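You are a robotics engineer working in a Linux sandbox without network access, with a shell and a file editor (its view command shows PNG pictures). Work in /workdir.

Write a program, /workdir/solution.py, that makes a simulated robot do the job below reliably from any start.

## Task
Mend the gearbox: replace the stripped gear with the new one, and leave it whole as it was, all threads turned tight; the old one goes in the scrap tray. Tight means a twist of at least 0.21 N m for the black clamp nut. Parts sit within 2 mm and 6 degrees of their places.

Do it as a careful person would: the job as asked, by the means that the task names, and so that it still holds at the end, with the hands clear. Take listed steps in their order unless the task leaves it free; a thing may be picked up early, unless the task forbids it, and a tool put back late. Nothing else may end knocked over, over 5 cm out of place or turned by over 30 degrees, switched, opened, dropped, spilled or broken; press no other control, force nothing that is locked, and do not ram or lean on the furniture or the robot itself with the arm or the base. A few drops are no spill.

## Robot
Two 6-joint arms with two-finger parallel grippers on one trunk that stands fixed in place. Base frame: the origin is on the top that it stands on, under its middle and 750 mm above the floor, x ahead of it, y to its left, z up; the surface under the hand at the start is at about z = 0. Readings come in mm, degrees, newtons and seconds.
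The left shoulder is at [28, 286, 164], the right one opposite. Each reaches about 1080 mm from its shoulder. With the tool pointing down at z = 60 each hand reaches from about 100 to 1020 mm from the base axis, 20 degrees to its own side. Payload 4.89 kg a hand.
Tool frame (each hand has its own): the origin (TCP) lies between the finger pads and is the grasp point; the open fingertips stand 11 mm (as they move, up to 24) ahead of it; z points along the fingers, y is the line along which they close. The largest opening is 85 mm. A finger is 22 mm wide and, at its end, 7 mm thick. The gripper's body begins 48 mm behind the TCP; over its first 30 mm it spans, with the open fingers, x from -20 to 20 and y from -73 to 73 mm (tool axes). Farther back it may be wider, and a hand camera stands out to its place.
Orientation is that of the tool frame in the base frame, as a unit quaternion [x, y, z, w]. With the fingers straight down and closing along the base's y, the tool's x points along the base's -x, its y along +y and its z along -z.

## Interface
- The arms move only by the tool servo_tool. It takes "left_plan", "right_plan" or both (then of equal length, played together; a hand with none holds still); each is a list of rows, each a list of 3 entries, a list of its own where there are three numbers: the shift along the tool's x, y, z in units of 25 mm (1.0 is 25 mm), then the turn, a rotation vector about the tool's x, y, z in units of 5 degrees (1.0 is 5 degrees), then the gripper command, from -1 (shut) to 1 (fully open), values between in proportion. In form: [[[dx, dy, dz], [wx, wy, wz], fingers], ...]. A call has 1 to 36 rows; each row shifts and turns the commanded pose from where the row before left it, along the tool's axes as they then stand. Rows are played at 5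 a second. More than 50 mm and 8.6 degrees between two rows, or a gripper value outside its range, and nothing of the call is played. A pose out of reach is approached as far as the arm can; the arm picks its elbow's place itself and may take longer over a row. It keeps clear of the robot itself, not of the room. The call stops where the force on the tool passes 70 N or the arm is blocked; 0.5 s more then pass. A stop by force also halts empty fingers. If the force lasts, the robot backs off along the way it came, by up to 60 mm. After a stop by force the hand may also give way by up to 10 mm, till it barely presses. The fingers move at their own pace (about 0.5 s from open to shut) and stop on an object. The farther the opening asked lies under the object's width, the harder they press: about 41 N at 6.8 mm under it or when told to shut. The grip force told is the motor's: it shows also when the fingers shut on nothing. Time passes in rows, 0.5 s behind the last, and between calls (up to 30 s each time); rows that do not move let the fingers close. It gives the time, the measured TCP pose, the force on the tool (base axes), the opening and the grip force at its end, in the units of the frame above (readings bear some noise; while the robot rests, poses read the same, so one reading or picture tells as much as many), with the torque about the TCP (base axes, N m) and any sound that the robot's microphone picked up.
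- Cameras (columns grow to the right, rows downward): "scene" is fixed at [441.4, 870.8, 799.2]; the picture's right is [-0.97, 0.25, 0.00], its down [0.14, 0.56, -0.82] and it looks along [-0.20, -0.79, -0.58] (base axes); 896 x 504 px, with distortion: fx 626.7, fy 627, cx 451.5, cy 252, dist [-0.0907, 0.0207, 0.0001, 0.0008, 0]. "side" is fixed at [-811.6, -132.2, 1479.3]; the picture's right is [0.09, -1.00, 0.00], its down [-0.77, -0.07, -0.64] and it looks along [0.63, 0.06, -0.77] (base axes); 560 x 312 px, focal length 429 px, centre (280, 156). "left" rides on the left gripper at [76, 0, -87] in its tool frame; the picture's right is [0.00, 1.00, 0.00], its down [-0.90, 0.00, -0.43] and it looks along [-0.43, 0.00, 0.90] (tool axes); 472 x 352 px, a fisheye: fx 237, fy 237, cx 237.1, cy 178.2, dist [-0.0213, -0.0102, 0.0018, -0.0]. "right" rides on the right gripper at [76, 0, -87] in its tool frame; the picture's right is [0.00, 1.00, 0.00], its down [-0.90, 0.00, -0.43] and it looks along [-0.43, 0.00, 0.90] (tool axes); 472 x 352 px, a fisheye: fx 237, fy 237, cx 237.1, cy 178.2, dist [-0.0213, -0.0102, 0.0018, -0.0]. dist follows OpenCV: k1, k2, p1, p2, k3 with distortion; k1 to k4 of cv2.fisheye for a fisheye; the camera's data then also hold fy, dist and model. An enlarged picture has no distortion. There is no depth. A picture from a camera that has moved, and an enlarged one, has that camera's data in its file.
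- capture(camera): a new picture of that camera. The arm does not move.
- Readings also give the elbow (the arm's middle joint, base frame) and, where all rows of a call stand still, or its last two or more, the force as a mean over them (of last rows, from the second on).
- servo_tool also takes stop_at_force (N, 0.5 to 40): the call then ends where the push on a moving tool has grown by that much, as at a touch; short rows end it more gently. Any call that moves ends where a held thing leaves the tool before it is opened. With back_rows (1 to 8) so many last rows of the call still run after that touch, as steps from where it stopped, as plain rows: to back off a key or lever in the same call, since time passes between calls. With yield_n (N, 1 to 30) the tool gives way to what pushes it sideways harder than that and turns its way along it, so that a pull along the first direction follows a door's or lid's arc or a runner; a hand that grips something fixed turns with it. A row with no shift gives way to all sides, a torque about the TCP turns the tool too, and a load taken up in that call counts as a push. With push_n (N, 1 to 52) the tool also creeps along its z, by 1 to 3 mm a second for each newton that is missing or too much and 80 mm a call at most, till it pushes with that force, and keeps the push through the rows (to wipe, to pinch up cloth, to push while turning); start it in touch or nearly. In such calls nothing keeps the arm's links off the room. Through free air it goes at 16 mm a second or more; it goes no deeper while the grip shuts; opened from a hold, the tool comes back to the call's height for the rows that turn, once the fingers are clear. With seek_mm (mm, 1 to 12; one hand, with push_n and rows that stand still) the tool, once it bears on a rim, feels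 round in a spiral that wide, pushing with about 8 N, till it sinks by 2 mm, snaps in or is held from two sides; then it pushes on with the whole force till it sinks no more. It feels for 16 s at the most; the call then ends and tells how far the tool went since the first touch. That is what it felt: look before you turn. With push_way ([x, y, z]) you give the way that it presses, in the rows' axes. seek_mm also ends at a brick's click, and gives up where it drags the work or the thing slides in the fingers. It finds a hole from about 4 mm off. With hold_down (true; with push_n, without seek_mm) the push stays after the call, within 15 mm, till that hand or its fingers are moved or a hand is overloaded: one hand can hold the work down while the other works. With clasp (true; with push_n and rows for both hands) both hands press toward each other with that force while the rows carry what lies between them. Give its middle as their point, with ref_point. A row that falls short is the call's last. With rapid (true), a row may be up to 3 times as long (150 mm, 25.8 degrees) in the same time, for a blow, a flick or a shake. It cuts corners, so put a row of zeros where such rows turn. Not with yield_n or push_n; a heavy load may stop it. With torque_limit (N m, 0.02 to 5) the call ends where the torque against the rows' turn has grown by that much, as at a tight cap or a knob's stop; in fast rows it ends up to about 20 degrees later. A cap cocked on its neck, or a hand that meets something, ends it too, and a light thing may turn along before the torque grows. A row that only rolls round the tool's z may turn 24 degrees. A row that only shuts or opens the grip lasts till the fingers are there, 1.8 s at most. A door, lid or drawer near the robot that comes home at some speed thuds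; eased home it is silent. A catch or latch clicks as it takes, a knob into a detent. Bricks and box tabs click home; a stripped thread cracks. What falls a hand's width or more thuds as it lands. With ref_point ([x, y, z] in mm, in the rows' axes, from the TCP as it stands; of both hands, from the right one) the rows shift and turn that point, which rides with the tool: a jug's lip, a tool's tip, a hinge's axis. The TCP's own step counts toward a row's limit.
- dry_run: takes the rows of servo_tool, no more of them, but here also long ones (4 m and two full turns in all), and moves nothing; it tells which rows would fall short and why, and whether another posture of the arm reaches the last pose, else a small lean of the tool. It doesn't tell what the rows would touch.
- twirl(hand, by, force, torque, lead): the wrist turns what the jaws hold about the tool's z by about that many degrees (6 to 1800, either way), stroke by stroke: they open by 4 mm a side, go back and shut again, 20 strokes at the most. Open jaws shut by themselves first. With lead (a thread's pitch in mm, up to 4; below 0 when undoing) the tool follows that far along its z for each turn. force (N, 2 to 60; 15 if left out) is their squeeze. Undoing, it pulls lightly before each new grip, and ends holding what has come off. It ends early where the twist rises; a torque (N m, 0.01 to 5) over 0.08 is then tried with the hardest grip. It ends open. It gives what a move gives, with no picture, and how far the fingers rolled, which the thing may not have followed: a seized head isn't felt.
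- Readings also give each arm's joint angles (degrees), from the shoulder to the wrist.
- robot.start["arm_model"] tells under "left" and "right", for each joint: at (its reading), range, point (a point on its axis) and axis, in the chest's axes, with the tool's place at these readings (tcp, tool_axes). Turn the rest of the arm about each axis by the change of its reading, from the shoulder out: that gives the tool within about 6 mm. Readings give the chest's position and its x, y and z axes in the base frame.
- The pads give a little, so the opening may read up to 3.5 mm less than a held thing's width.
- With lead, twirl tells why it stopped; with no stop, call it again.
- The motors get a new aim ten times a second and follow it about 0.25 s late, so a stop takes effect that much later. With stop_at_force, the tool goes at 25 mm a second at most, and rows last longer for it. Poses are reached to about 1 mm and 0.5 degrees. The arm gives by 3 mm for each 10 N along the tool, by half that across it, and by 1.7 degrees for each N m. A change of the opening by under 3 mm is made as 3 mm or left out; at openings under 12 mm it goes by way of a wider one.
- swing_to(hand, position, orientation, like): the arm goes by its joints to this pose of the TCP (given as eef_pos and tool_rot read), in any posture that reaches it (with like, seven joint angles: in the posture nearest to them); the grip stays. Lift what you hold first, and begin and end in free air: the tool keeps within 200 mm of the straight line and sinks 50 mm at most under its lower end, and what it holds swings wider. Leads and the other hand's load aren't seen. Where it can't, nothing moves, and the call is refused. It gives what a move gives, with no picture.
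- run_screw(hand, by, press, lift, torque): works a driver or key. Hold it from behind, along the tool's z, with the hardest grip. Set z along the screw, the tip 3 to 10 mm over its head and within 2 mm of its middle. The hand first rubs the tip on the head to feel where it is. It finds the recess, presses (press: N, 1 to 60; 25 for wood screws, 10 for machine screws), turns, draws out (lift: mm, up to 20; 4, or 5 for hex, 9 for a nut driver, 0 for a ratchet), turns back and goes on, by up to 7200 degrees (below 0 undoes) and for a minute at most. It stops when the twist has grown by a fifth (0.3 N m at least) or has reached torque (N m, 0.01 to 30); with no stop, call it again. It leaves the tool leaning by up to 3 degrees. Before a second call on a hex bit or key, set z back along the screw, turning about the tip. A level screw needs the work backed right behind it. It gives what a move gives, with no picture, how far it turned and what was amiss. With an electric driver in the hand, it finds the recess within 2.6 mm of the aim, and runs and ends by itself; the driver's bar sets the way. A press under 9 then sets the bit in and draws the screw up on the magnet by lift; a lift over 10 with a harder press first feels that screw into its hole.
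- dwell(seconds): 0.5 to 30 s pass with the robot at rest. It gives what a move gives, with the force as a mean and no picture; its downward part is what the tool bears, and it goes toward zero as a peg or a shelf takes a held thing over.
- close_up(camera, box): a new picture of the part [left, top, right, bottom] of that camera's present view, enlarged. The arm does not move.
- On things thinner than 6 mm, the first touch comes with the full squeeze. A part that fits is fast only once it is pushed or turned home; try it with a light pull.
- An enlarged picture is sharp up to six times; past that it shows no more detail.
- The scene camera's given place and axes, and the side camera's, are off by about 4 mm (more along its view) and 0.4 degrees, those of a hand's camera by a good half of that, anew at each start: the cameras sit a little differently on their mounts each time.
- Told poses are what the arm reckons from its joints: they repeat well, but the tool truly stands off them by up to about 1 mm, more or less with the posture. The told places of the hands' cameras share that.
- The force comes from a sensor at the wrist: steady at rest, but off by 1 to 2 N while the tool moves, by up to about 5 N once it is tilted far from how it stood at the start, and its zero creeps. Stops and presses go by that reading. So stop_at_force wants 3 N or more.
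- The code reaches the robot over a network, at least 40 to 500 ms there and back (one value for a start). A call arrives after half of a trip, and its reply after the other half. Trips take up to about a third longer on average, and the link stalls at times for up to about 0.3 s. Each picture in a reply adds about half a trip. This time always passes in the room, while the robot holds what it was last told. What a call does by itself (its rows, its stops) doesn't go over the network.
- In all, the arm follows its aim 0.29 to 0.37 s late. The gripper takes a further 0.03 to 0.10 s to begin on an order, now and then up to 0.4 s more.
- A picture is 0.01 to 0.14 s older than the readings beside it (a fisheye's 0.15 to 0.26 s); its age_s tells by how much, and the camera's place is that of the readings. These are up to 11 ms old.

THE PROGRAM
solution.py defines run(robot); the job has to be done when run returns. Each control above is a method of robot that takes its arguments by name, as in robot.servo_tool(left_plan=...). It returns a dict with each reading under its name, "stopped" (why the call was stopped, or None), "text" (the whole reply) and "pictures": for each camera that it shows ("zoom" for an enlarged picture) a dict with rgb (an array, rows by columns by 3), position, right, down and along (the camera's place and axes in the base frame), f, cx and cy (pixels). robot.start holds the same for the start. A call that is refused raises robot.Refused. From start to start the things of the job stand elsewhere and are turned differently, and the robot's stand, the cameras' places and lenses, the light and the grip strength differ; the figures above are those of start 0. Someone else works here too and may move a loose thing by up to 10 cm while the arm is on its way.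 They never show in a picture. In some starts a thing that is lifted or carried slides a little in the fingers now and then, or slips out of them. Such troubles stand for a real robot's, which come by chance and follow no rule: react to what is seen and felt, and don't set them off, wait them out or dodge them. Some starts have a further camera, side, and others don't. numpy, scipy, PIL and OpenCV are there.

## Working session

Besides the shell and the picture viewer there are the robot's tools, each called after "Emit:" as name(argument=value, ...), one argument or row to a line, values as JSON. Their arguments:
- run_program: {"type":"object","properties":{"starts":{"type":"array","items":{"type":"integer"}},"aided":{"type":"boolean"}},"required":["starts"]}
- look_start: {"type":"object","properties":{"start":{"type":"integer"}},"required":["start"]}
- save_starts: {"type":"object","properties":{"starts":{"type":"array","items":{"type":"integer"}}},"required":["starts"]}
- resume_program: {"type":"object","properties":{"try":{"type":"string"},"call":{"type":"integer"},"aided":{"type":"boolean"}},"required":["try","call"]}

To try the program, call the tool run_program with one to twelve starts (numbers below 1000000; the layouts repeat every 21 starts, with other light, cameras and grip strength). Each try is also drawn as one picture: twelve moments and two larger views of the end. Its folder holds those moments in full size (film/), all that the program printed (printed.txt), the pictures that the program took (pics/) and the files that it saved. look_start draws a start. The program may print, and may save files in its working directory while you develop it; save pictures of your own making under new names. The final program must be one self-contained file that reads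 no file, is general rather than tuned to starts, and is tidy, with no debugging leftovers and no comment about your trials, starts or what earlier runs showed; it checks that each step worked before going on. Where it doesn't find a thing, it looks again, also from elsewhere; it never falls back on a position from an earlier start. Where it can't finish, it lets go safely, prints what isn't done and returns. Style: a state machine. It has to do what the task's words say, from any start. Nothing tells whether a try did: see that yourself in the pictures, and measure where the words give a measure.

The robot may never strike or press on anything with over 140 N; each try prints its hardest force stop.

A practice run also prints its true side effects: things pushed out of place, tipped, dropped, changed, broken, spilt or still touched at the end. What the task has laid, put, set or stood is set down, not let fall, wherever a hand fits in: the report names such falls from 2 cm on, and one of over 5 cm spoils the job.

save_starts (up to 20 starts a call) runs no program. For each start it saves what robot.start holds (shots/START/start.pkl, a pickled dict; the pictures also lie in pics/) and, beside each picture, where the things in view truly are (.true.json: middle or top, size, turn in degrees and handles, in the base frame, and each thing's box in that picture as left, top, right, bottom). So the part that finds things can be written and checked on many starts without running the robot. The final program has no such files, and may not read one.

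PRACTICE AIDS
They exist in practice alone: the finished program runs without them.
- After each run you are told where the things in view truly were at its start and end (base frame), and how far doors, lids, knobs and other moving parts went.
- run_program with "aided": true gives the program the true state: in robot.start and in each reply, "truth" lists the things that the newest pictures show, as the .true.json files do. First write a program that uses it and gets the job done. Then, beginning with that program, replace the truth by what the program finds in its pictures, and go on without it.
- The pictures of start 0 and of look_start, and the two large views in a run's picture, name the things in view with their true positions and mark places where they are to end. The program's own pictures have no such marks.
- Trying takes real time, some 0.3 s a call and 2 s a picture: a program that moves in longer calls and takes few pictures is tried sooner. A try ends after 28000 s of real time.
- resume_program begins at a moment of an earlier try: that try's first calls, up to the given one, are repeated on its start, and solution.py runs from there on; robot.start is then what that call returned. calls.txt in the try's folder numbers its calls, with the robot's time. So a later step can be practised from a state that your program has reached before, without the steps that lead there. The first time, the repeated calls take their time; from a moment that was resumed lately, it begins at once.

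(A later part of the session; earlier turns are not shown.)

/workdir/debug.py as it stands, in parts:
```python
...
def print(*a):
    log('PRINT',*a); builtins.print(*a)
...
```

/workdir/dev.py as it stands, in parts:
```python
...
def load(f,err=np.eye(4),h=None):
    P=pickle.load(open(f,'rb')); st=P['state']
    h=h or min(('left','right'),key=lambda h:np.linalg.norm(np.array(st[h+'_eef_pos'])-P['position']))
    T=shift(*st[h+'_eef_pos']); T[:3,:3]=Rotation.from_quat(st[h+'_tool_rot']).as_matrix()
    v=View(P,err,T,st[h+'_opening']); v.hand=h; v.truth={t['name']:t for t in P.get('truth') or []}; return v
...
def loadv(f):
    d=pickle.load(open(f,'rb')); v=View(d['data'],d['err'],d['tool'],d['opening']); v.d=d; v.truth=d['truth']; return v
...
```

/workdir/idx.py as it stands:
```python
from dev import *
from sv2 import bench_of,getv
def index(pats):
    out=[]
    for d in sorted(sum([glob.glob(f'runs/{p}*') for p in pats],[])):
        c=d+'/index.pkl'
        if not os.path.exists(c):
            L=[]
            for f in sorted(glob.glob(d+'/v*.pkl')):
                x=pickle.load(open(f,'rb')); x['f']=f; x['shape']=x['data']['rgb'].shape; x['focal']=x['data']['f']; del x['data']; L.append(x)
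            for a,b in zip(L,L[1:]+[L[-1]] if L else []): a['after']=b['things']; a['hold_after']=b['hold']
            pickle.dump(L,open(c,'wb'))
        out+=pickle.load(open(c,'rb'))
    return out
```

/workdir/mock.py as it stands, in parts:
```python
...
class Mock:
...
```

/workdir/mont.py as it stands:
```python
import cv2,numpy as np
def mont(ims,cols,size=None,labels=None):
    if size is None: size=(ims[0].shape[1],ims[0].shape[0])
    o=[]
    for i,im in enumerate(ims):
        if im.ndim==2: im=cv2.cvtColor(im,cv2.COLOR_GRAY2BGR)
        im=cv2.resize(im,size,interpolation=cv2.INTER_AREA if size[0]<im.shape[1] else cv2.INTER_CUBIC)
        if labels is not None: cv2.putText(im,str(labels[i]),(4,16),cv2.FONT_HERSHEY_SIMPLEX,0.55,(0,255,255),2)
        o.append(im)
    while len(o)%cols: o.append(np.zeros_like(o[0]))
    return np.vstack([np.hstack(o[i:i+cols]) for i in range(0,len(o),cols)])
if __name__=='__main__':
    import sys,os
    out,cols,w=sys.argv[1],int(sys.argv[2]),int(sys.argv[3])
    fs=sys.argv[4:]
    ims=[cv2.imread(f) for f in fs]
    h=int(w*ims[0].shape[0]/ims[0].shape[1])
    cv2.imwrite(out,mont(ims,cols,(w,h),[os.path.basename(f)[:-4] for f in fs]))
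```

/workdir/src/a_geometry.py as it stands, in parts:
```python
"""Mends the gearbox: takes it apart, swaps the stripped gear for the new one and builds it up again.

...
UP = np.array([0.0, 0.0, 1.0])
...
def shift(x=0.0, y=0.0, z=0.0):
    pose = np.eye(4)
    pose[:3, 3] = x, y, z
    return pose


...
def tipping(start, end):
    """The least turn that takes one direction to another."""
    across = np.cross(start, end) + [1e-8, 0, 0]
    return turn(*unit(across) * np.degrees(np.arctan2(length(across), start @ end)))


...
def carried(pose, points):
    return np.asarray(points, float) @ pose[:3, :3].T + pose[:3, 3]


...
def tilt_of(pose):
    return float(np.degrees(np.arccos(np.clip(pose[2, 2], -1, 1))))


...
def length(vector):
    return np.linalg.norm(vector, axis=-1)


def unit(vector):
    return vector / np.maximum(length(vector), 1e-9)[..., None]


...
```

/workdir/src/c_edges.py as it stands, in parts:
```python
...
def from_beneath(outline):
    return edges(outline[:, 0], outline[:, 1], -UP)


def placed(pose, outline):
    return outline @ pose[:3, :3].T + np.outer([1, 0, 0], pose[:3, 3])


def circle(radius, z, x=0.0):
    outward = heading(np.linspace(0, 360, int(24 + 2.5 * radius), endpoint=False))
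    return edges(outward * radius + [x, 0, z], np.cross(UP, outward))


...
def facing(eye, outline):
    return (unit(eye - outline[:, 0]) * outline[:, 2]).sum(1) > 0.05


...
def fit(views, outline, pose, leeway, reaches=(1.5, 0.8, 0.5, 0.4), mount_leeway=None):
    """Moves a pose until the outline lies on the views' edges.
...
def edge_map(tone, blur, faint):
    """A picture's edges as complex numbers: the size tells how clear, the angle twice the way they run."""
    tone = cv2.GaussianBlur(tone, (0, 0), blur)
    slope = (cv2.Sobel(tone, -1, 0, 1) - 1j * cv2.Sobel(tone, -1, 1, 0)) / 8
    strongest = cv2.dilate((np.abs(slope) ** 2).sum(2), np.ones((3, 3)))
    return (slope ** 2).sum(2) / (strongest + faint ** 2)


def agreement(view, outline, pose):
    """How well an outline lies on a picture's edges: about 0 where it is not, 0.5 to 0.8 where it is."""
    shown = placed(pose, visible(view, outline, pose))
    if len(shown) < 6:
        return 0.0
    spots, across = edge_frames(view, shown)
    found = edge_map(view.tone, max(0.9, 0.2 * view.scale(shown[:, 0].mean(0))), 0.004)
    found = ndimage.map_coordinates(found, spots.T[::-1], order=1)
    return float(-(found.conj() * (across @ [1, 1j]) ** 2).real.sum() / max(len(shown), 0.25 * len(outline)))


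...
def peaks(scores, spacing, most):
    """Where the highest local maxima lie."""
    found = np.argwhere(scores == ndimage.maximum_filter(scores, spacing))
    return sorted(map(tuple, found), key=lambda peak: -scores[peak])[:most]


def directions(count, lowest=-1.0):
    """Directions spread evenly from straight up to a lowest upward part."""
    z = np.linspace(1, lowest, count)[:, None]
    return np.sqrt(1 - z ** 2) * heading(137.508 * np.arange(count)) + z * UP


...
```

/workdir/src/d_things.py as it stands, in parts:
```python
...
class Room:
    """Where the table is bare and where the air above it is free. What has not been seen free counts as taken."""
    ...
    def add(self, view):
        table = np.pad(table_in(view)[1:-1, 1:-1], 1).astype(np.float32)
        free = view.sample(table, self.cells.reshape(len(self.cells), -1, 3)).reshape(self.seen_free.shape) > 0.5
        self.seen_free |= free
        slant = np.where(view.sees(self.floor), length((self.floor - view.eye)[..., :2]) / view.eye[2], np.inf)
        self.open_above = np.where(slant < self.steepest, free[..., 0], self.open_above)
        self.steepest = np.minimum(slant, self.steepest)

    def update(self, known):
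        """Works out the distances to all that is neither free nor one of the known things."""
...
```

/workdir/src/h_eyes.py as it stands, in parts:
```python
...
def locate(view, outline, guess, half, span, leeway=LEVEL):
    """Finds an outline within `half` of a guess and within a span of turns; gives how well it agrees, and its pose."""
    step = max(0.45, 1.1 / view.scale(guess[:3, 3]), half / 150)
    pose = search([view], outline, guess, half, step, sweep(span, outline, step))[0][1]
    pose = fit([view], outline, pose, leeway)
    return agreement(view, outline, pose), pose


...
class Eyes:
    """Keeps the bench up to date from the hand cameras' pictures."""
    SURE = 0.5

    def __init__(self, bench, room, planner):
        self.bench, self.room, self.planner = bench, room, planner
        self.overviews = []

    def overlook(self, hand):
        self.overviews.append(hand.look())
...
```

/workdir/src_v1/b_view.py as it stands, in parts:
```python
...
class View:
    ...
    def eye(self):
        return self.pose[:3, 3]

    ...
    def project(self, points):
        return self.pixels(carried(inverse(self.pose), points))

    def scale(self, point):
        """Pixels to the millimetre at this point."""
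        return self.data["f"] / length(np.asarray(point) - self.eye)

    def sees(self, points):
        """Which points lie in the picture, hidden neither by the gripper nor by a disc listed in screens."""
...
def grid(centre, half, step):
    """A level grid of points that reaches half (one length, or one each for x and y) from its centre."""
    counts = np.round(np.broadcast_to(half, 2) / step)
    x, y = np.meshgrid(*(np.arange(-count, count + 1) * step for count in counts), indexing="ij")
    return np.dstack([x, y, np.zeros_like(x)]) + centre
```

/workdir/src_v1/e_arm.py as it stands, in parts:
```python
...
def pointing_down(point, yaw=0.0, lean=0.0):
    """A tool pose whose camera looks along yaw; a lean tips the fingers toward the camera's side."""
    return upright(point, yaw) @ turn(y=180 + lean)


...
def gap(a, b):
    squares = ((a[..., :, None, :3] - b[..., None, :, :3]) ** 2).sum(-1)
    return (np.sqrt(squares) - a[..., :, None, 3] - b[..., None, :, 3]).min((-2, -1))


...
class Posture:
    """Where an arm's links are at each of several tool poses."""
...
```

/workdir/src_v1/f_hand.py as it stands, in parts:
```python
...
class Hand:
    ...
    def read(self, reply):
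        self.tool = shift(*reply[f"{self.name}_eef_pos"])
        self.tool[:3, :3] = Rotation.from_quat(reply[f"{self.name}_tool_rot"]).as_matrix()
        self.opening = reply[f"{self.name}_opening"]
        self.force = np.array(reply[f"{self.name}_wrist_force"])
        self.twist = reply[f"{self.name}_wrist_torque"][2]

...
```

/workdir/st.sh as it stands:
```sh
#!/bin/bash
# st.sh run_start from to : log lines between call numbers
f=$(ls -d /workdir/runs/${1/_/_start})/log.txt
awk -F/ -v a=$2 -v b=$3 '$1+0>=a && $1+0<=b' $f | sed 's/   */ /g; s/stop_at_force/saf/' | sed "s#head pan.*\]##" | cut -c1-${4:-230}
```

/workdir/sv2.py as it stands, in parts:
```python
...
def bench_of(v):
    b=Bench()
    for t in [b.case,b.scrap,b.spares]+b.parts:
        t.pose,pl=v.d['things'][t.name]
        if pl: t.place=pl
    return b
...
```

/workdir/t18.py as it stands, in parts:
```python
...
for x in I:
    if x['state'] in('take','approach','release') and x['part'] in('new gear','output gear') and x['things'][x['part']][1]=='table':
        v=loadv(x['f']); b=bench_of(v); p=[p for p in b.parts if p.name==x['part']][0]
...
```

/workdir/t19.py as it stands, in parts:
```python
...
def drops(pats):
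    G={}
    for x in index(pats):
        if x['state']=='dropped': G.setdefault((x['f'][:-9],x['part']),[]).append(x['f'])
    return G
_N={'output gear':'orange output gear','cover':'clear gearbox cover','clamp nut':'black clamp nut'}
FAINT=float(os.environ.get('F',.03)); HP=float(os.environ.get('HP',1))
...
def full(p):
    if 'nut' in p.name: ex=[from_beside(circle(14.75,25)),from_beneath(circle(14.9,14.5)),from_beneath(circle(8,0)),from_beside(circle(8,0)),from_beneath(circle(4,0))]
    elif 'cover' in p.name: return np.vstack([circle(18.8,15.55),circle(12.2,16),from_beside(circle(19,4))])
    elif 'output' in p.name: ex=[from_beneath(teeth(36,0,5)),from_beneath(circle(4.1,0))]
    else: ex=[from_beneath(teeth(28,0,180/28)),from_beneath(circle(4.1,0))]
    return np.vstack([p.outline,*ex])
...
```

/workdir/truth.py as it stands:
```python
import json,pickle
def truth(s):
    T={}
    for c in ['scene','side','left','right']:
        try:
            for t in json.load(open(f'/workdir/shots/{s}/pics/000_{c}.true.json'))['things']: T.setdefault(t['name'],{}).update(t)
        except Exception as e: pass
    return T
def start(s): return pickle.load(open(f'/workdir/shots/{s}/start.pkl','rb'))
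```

View /workdir/v/a.jpg

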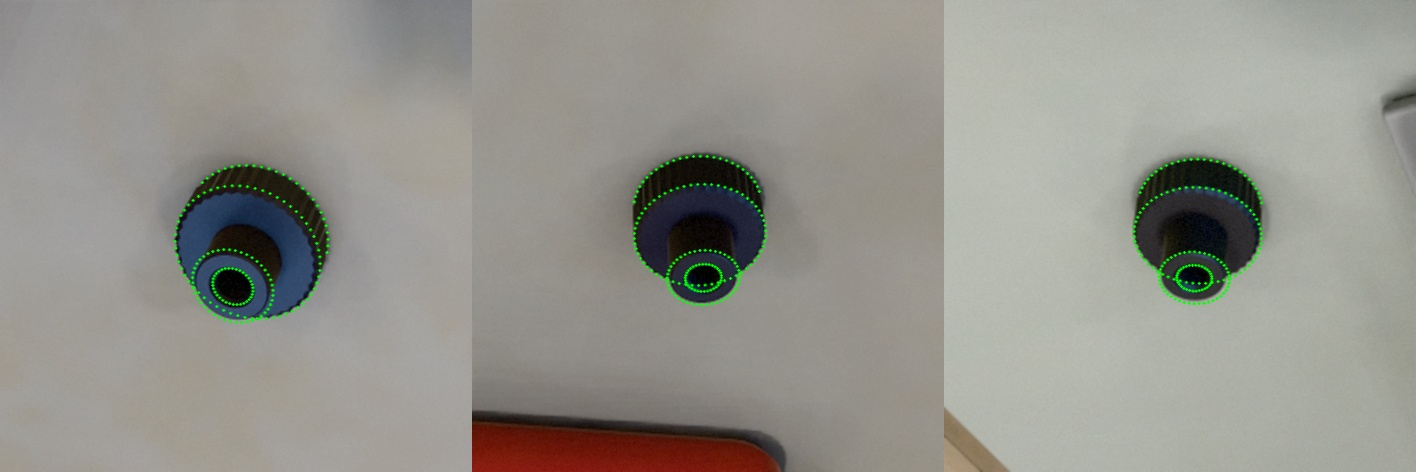

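```bash
cd /workdir && python3 - <<'E'
s=open('src/c_edges.py').read()
s=s.replace('''    return float(-(found.conj() * (across @ [1, 1j]) ** 2).real.sum() / max(len(shown), 0.25 * len(outline)))''','''    wanted = -(across @ [1, 1j]) ** 2
    return float((found.conj() * (wanted - wanted.mean())).real.sum() / max(len(shown), 0.15 * len(outline)))''')
open('src/c_edges.py','w').write(s)
E
cat > t20.py <<'E'
from t19 import *
from t19 import _N
TINT={'clamp nut':(-.8,-.8,-.8,),'output gear':(2,0,-2),'stripped gear':(0,10,-10),'new gear':(9,9,9),'cover':None}
ISO=float(os.environ.get('ISO',0)); GATE=int(os.environ.get('GATE',1)); OR=float(os.environ.get('OR',1))
def hunt(views, outline, centre, half, step, toothed):
    margin = int(length(outline[:, 0]).max() / step) + 1
    zs=np.arange(-margin, margin + 110 / step)*step if half>50 else centre[2]+np.arange(-margin-half/step,margin+half/step)*step
    cells = grid([*centre[:2], 0], half + margin * step, step) + zs[:,None,None,None] * UP
    ways = directions(40, 0.0)
    evidence = np.zeros((len(ways), *cells.shape[:3]), np.float32)
    for view in views:
        k=view.scale(centre); w=int(3*step*k)|1
        gate=1 if C is None or not GATE else cv2.dilate(((view.tone-view.med)@C>1).astype(np.uint8),np.ones((w,w)))
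        tone=cv2.GaussianBlur(view.tone,(0,0),(2 if toothed else .5*step)*k); slope=(cv2.Sobel(tone,-1,0,1)-1j*cv2.Sobel(tone,-1,1,0))/8
        e=gate*(slope**2).sum(2)/(cv2.dilate((abs(slope)**2).sum(2),np.ones((w,w)))+(.01/k)**2); e=e-ndimage.gaussian_filter(e,2*step*k)
        f=gate*edge_map(view.tone,.3*k,.02/k); T=ndimage.gaussian_filter(abs(f),1.8*k)-abs(ndimage.gaussian_filter(f,1.8*k)); T=T-ndimage.gaussian_filter(T,6*k)
        spots = view.project(cells); at=np.moveaxis(spots, -1, 0)[::-1]
        seen = ndimage.map_coordinates(e, at, order=1).conj()*(OR if toothed else 1)
        if toothed: evidence+=ISO*ndimage.map_coordinates(T,at,order=1)
        slopes = np.stack([(view.project(cells + axis) - spots) @ [1, 1j] for axis in np.eye(3)], -1)
        for total, way in zip(evidence, ways):
            shadow = (slopes @ way) ** 2
            total += (seen * shadow).real / np.maximum(np.abs(shadow), 0.5 * k ** 2)
    evidence[:, zs<-1.5*step] = -1
    inside = cells[(slice(margin, -margin),) * 3]
    found = []
    for axes in np.split(directions(120), 6):
        scores = np.zeros((len(axes), *inside.shape[:3]), np.float32)
        for score, axis in zip(scores, axes):
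            shape = placed(tipping(UP, axis), outline)
            shown = sum(facing(view.eye - centre, shape) for view in views) > len(views) / 3
            for point, tangent, _ in shape[shown]:
                corner = np.round(point[[2, 0, 1]] / step).astype(int) + margin
                score += evidence[np.abs(ways @ tangent).argmax()][tuple(map(slice, corner, corner + score.shape))]
            score /= np.sqrt(max(shown.sum(), 1))
        found += [shift(*inside[peak]) @ tipping(UP, axes[scores[(..., *peak)].argmax()]) for peak in peaks(scores.max(0), 7, 4)]
    return found
FREE=(4,4,4,15,15,3)
def refine(vs,p,sk,o,q):
    v=max(vs,key=lambda v:v.sees(q[:3,3])*abs(unit(v.eye-q[:3,3])@q[:3,2]))
    if not 0<p.period<360: q=fit(vs,sk,q,FREE,(3,2,2))
    if p.period: q=locate(v,o,q,4,p.period,FREE)[1]
    for v in vs: v.screens=[(q@shift(z=z),r-2) for r,z in p.discs]
    q=fit(vs,o,q,FREE,(2,1.5,1.5,1,1,.7))
    s=np.mean([agreement(v,o,q) for v in vs])
    for v in vs: v.screens=[]
    return s,q
rng=np.random.default_rng(0)
for (r,n),fs in drops(sys.argv[1:]).items():
    errs={x['hand']:x['err'] for x in index([r[5:]])}
    V=[loadv(f) for f in fs]
    for i,v in enumerate(V): v.pose=v.told@errs[v.d['hand']]; v.med=np.median(V[i//2*2].tone,(0,1))
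    V=[v for v in V if not np.allclose(errs[v.d['hand']],np.eye(4))]
    vs=V[::2]; b=bench_of(vs[0]); p=[p for p in b.parts if p.name==n][0]; C=TINT[n]
    t=[v.truth[_N.get(n,n)] for v in vs if _N.get(n,n) in v.truth][0]
    c=np.array(t['centre'])*[1,1,0]+[*rng.uniform(-60,60,2),30]
    o=sk=full(p)
    if n=='cover': o=p.outline
    if 'gear' in n:
        R=p.size[0]/2-2; sk=np.vstack([circle(R,7),circle(12,p.size[2]),from_beneath(circle(R,1))])
    show=lambda G:' '.join('%.2f:%.0f/%.0f'%(s,length(carried(q,[p.middle,0,p.size[2]/2])-t['centre']),tilt_of(q)) for s,q in G[:3])
    G=sorted([refine(vs,p,sk,o,q) for q in hunt(vs,sk,c,140,3,'gear' in n)],key=lambda a:-a[0])
    H=sorted([refine(V[1::2],p,sk,o,q) for q in hunt(V[1::2],sk,carried(G[0][1],[0,0,p.size[2]/2]),24,1.5,'gear' in n)],key=lambda a:-a[0]) if 'nut' in n else []
    print(r[-2:],n[:5],t['tilt'],len(vs),show(G),'|',show(H),flush=True)
E
sed -i 's/circle(8,0)/circle(7.3,0)/g' t19.py
S="016_start16 016_start17 016_start18 016_start19"; (ISO=4 OR=0 python3 t20.py $S > /tmp/a.txt &  ISO=4 OR=0 GATE=0 python3 t20.py $S > /tmp/b.txt; wait); cat /tmp/a.txt; echo; cat /tmp/b.txt
```

```text
16 clamp 180 3 0.50:1/180 0.42:9/45 0.30:8/49 | 0.37:2/179 0.23:10/47 0.20:4/148
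16 cover 5 3 0.52:1/5 0.12:25/60 0.04:84/80 | 
16 outpu 178 3 0.28:1/178 0.18:25/2 0.06:30/127 | 
16 strip 142 3 0.12:2/146 0.10:64/4 0.10:13/39 | 
16 new g 9 3 0.32:2/9 0.25:11/171 0.08:7/130 | 
17 clamp 180 2 0.61:1/179 0.48:10/44 0.48:4/21 | 0.54:1/179 0.49:13/2 0.30:5/145
17 cover 0 3 0.46:4/2 0.22:156/44 0.13:35/42 | 
18 clamp 0 3 0.57:1/2 0.36:35/12 0.32:46/39 | 0.42:1/1 0.42:1/1 0.20:37/157
18 new g 0 3 0.40:12/179 0.13:3/8 0.07:9/131 | 
19 clamp 0 1 0.62:6/2 0.58:115/14 0.50:110/78 | 0.60:2/1 0.60:2/1 0.59:2/1
19 new g 0 3 0.48:1/0 0.42:12/180 0.10:11/119 | 

16 clamp 180 3 0.50:1/180 0.42:9/45 0.30:8/49 | 0.37:2/179 0.23:10/47 0.22:1/6
16 cover 5 3 0.52:1/5 0.12:25/60 0.04:84/80 | 
16 outpu 178 3 0.28:1/178 0.18:25/2 0.08:13/136 | 
16 strip 142 3 0.10:64/5 0.09:4/152 0.04:139/100 | 
16 new g 9 3 0.32:2/9 0.25:12/170 0.08:7/130 | 
17 clamp 180 2 0.61:1/179 0.48:10/44 0.48:4/21 | 0.54:1/179 0.49:13/2 0.30:5/145
17 cover 0 3 0.46:4/2 0.22:156/44 0.13:35/42 | 
18 clamp 0 3 0.57:1/2 0.36:35/12 0.31:40/36 | 0.42:1/1 0.42:1/1 0.20:37/157
18 new g 0 3 0.40:12/179 0.13:3/8 0.07:9/131 | 
19 clamp 0 1 0.62:128/14 0.62:6/2 0.58:115/14 | 0.51:109/137 0.50:125/125 0.46:97/49
19 new g 0 3 0.48:1/0 0.42:12/180 0.11:14/120 | 
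```

```bash
cd /workdir; ./st.sh 016_17 128 131 330; grep -B8 -m1 "no free way" runs/016_start33/log.txt | cut -c1-260
```

```text
129/216 LANDED cover {'name': 'clear gearbox cover', 'centre': [475.0, 190.0, 84.0], 'size': [156.0, 92.0, 16.0], 'yaw': 79.0, 'tilt': 0, 'foot_top_z': [76.0, 92.0]}
129/216 STATE approach new gear table left cpu40
131/219 l 15 (397.0 -132.3 201.9) q-118 F (0.2 -0.7 -0.6) T0.01 op 85.3 0.0 the left upper arm leant on something, up to 67 N hardest press of base, trunk or arm so far: 41 N stops so far: 1 stopped in row 13 (left hand): the arm was blocked (upper arm on something outside); the commanded pose is now the measured one
131/219 PRINT approach: the left arm was stopped on its way
131/219 STATE recover new gear table left cpu41
131/219 STATE approach output gear table left cpu41
177/278     l 3  (389.8 157.1 649.3) q0 F (0.3 -0.5 -0.3) T-0.02 op 85.2 0.1
178/278     DRY right hand would fall short: row 17, 18 (row 17: the arm would meet the other arm; short by 14.0 mm and 6.0 degrees; no clear posture reaches the last pose from here; it does with the tool turned by [
179/278     DRY right hand would fall short: row 17, 18, 20, 21 (row 17: the arm would meet the other arm; short by 9.0 mm and 4.0 degrees; no clear posture reaches the last pose from here; it does with the tool turn
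180/278     DRY right hand would fall short: row 20 (row 20: the arm would meet the other arm; short by 9.0 mm and 1.0 degrees; no clear posture reaches the last pose from here; it does with the tool turned by [2.0, 
181/278     DRY right hand would fall short: row 21 (row 21: the arm would meet the other arm; short by 32.0 mm and 3.0 degrees; no clear posture reaches the last pose from here; it does with the tool turned by [1.0,
182/278     DRY right hand would fall short: row 19, 20 (row 19: the arm would meet the other arm; short by 16.0 mm and 2.0 degrees; no clear posture reaches the last pose from here; it does with the tool turned by [
183/278     DRY right hand would fall short: row 23 (row 23: the arm would meet the other arm; short by 11.0 mm and 1.0 degrees; no clear posture reaches the last pose from here; it does with the tool turned by [1.0,
184/278     DRY right hand would fall short: row 19, 20, 21, 22, 23 (row 19: the arm would meet the other arm; short by 26.0 mm and 7.0 degrees; no clear posture reaches the last pose from here; it does with the tool
184/278 PRINT approach: the right arm has no free way
```

```bash
cd /workdir && grep -n -E "^ *(12[5-9]|13[0-2])" runs/016_start17/calls.txt | cut -c1-200; ./st.sh 016_17 119 127 120; ls runs/016_start17/film; python3 mont.py v/a.jpg 2 780 runs/016_start17/pics/000_scene.png $(ls runs/016_start17/film/* | tail -3 | head -1); cat room_show.py
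```

```text
125:125 209.6 s close_up
126:126 209.8 s dry_run
127:127 215.9 s servo_tool
128:128 216.0 s close_up
129:129 216.1 s close_up
130:130 216.3 s dry_run
131:131 219.4 s servo_tool
132:132 219.5 s dry_run
119/206 l 7 (415.7 183.5 258.7) q51 F (-0.2 -1.0 0.5) T0.03 op 85.3 0.0
123/210 l 12 (519.0 156.2 257.7) q141 F (-0.7 -1.9 -0.5) T-0.07 op 85.3 0.1
127/216 l 27 (480.9 297.0 257.5) q-101 F (1.5 0.0 -0.3) T-0.06 op 85.3 0.0
00_0s.png
01_19s.png
02_36s.png
03_64s.png
04_86s.png
05_97s.png
06_115s.png
07_132s.png
08_159s.png
09_189s.png
10_216s.png
11_243s.png
from dev import *
from mock import full_truth
ims=[]
for n in map(int,sys.argv[1:]):
    R=Room(); T=full_truth(n); b=Bench()
    for f in glob.glob(f'overviews/{n}/*.pkl'): R.add(loadv(f))
    P=lambda k,z=0,c='centre':upright([*T[k][c][:2],z],T[k]['yaw'])
    b.move_case(P('gearbox case')); b.scrap.pose=P('gears scrap',0,'top'); b.spares.pose=P('new gear')
    R.update(b.standing())
    H=((R.distances<0)*R.cells[...,2]+10*(R.distances<0)).max(2)
    im=np.dstack([H*0.85,(R.bare>0)*np.clip(90+R.bare*2,0,255),H*0.85]).astype(np.uint8)
    for t in (b.case,b.scrap,b.spares): im[t.level_distance(R.floor)<0]=(0,160,255)
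    L=Thing('l',(420,193,265),pose=P('gearbox leaflet')); im[abs(L.level_distance(R.floor))<5]=255
    ims.append(im)
cv2.imwrite('v/a.jpg',mont([cv2.resize(i,None,fx=3,fy=3,interpolation=0) for i in ims],3,None,sys.argv[1:]))
```

View /workdir/v/a.jpg

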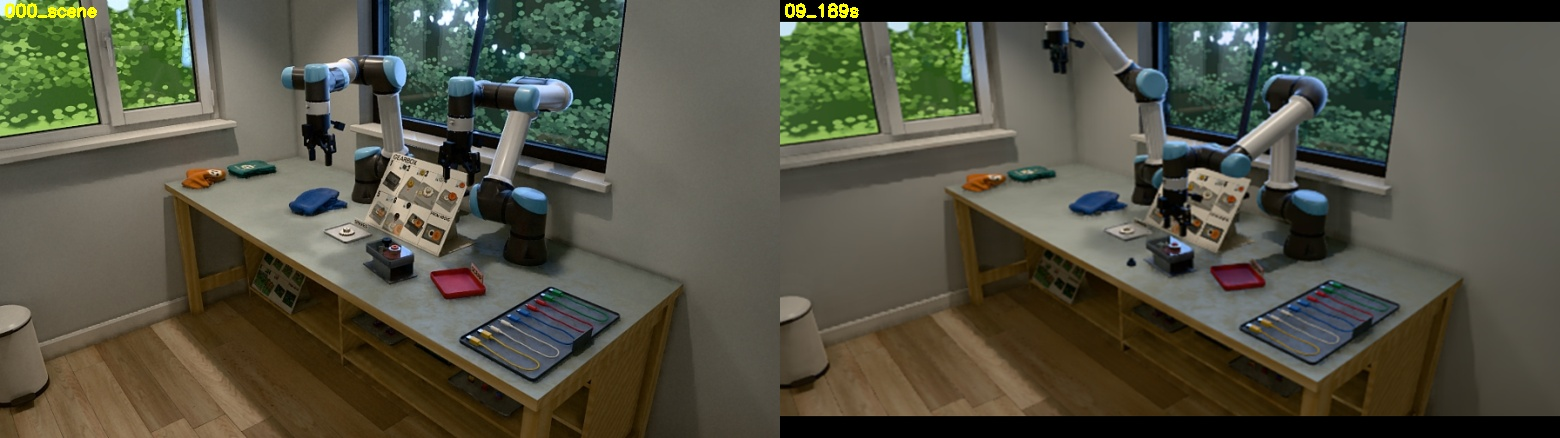

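```bash
cd /workdir && python3 room_show.py 17 12 1 10 16 11 && python3 - <<'E'
from mock import *
for n in range(21):
    r=Mock(n); T=r.T; L=T['gearbox leaflet']
    d=[length(r.leafpts[r.leafpts[:,2]>100,:2]-[60,420*s]).min().round() for s in (1,-1)]
    print(n,L['centre'][:2],L['yaw'],*d,end=' | ')
r=Mock(17); P=Posture(1,pointing_down([397,-132,202],-60-118)[None]); print(P.swing,[gap(P.root[:,i:i+1],np.c_[r.leafpts,np.zeros(len(r.leafpts))]).round()[0].item() for i in range(18)])
E
```

```text
0 [468.0, -90.0] -99.0 497.0 357.0 | 1 [435.0, 66.0] -91.0 365.0 430.0 | 2 [470.0, 9.0] -85.0 405.0 442.0 | 3 [468.0, -100.0] -77.0 456.0 427.0 | 4 [463.0, -37.0] -89.0 434.0 403.0 | 5 [445.0, -159.0] -91.0 505.0 343.0 | 6 [452.0, -87.0] -88.0 454.0 377.0 | 7 [470.0, -79.0] -104.0 507.0 350.0 | 8 [472.0, -130.0] -93.0 509.0 368.0 | 9 [484.0, -30.0] -71.0 412.0 486.0 | 10 [482.0, -312.0] -72.0 631.0 392.0 | 11 [427.0, -112.0] -86.0 449.0 352.0 | 12 [-170, 600] 70 235.0 849.0 | 13 [470.0, -330.0] -97.0 665.0 353.0 | 14 [483.0, 45.0] -73.0 371.0 510.0 | 15 [414.0, 90.0] -91.0 337.0 430.0 | 16 [469.0, -62.0] -78.0 432.0 435.0 | 17 [181.0, 19.0] 87.0 208.0 241.0 | 18 [482.0, 61.0] -79.0 376.0 498.0 | 19 [472.0, 109.0] -93.0 393.0 481.0 | 20 [437.0, 66.0] -87.0 355.0 441.0 | [-46.64] [198.0, 179.0, 162.0, 162.0, 162.0, 168.0, 181.0, 184.0, 155.0, 133.0, 118.0, 113.0, 119.0, 135.0, 159.0, 188.0, 220.0, 254.0]
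```

View /workdir/v/a.jpg

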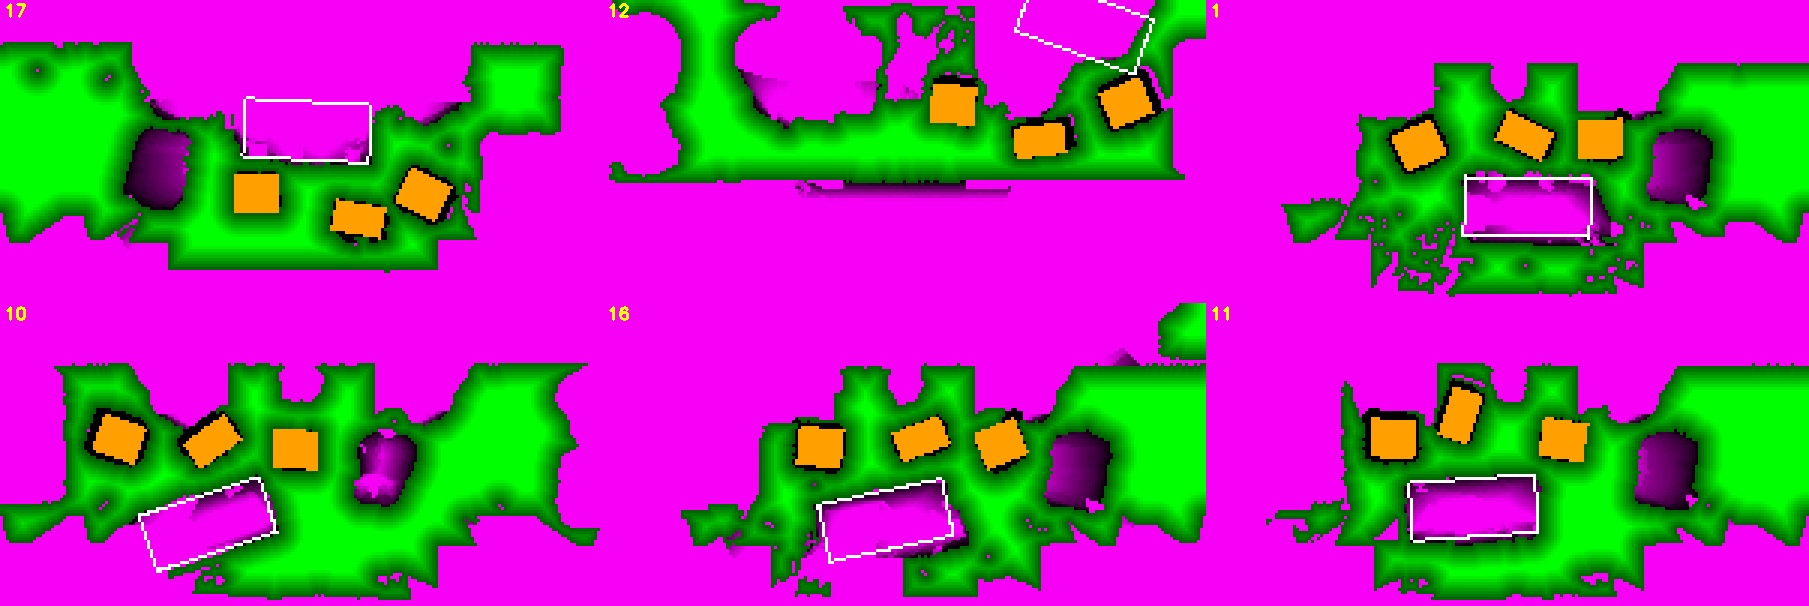

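```bash
cd /workdir && python3 - <<'E'
from mock import *
for d in sorted(glob.glob('runs/01[256]_*')):
    R=Room()
    for f in sorted(glob.glob(d+'/v00[1-6].pkl')): R.add(loadv(f))
    R.update([]); w=(R.bare>0).sum(1); xs=R.floor[:,0,0]
    print(d[5:].replace('start',''),R.back,xs[w>=25].min(),xs[w>=12].min(),xs[w>=25].max(),end=' | ')
for n in (17,38):
    s=start(n); print(); print(np.round(s['pictures']['scene']['position']),{k[:9]:(v.get('centre') or v.get('top'))[:2] for k,v in truth(n).items() if k[:7] in('gearbox','new gea','gears s')})
E
```

```text
012_1 -190.0 -40.0 -40.0 720.0 | 012_2 -190.0 -40.0 -40.0 710.0 | 012_3 -190.0 -40.0 -40.0 720.0 | 012_4 -190.0 -40.0 -40.0 710.0 | 015_0 -190.0 -50.0 -50.0 720.0 | 015_10 -190.0 -50.0 -50.0 720.0 | 015_11 -190.0 -40.0 -50.0 730.0 | 015_12 -340.0 -250.0 -250.0 350.0 | 015_13 -190.0 -40.0 -50.0 720.0 | 015_14 -190.0 -50.0 -50.0 710.0 | 015_15 -340.0 -50.0 -50.0 720.0 | 015_5 -190.0 -50.0 -50.0 720.0 | 015_6 -340.0 -40.0 -220.0 710.0 | 015_7 -190.0 -40.0 -40.0 720.0 | 015_8 -190.0 -50.0 -50.0 730.0 | 015_9 -190.0 -40.0 -40.0 700.0 | 016_16 -340.0 -40.0 -220.0 720.0 | 016_17 -190.0 -120.0 -120.0 650.0 | 016_18 -340.0 -40.0 -220.0 720.0 | 016_19 -190.0 -40.0 -40.0 720.0 | 016_20 -190.0 -40.0 -40.0 720.0 | 016_22 -190.0 -50.0 -50.0 720.0 | 016_24 -190.0 -40.0 -50.0 710.0 | 016_25 -190.0 -40.0 -50.0 720.0 | 016_26 -340.0 -50.0 -250.0 720.0 | 016_27 -190.0 -50.0 -50.0 730.0 | 016_28 -340.0 -40.0 -240.0 710.0 | 016_33 -340.0 -250.0 -250.0 350.0 | 
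[1525. 1374.  778.] {'gearbox c': [475.0, 190.0], 'new gear': [388.0, -149.0], 'gears scr': [393.0, 407.0], 'gearbox l': [181.0, 19.0]}

[1047. -796. 1071.] {'gearbox c': [475.0, 190.0], 'new gear': [388.0, -149.0], 'gears scr': [393.0, 406.0], 'gearbox l': [181.0, 19.0]}
```

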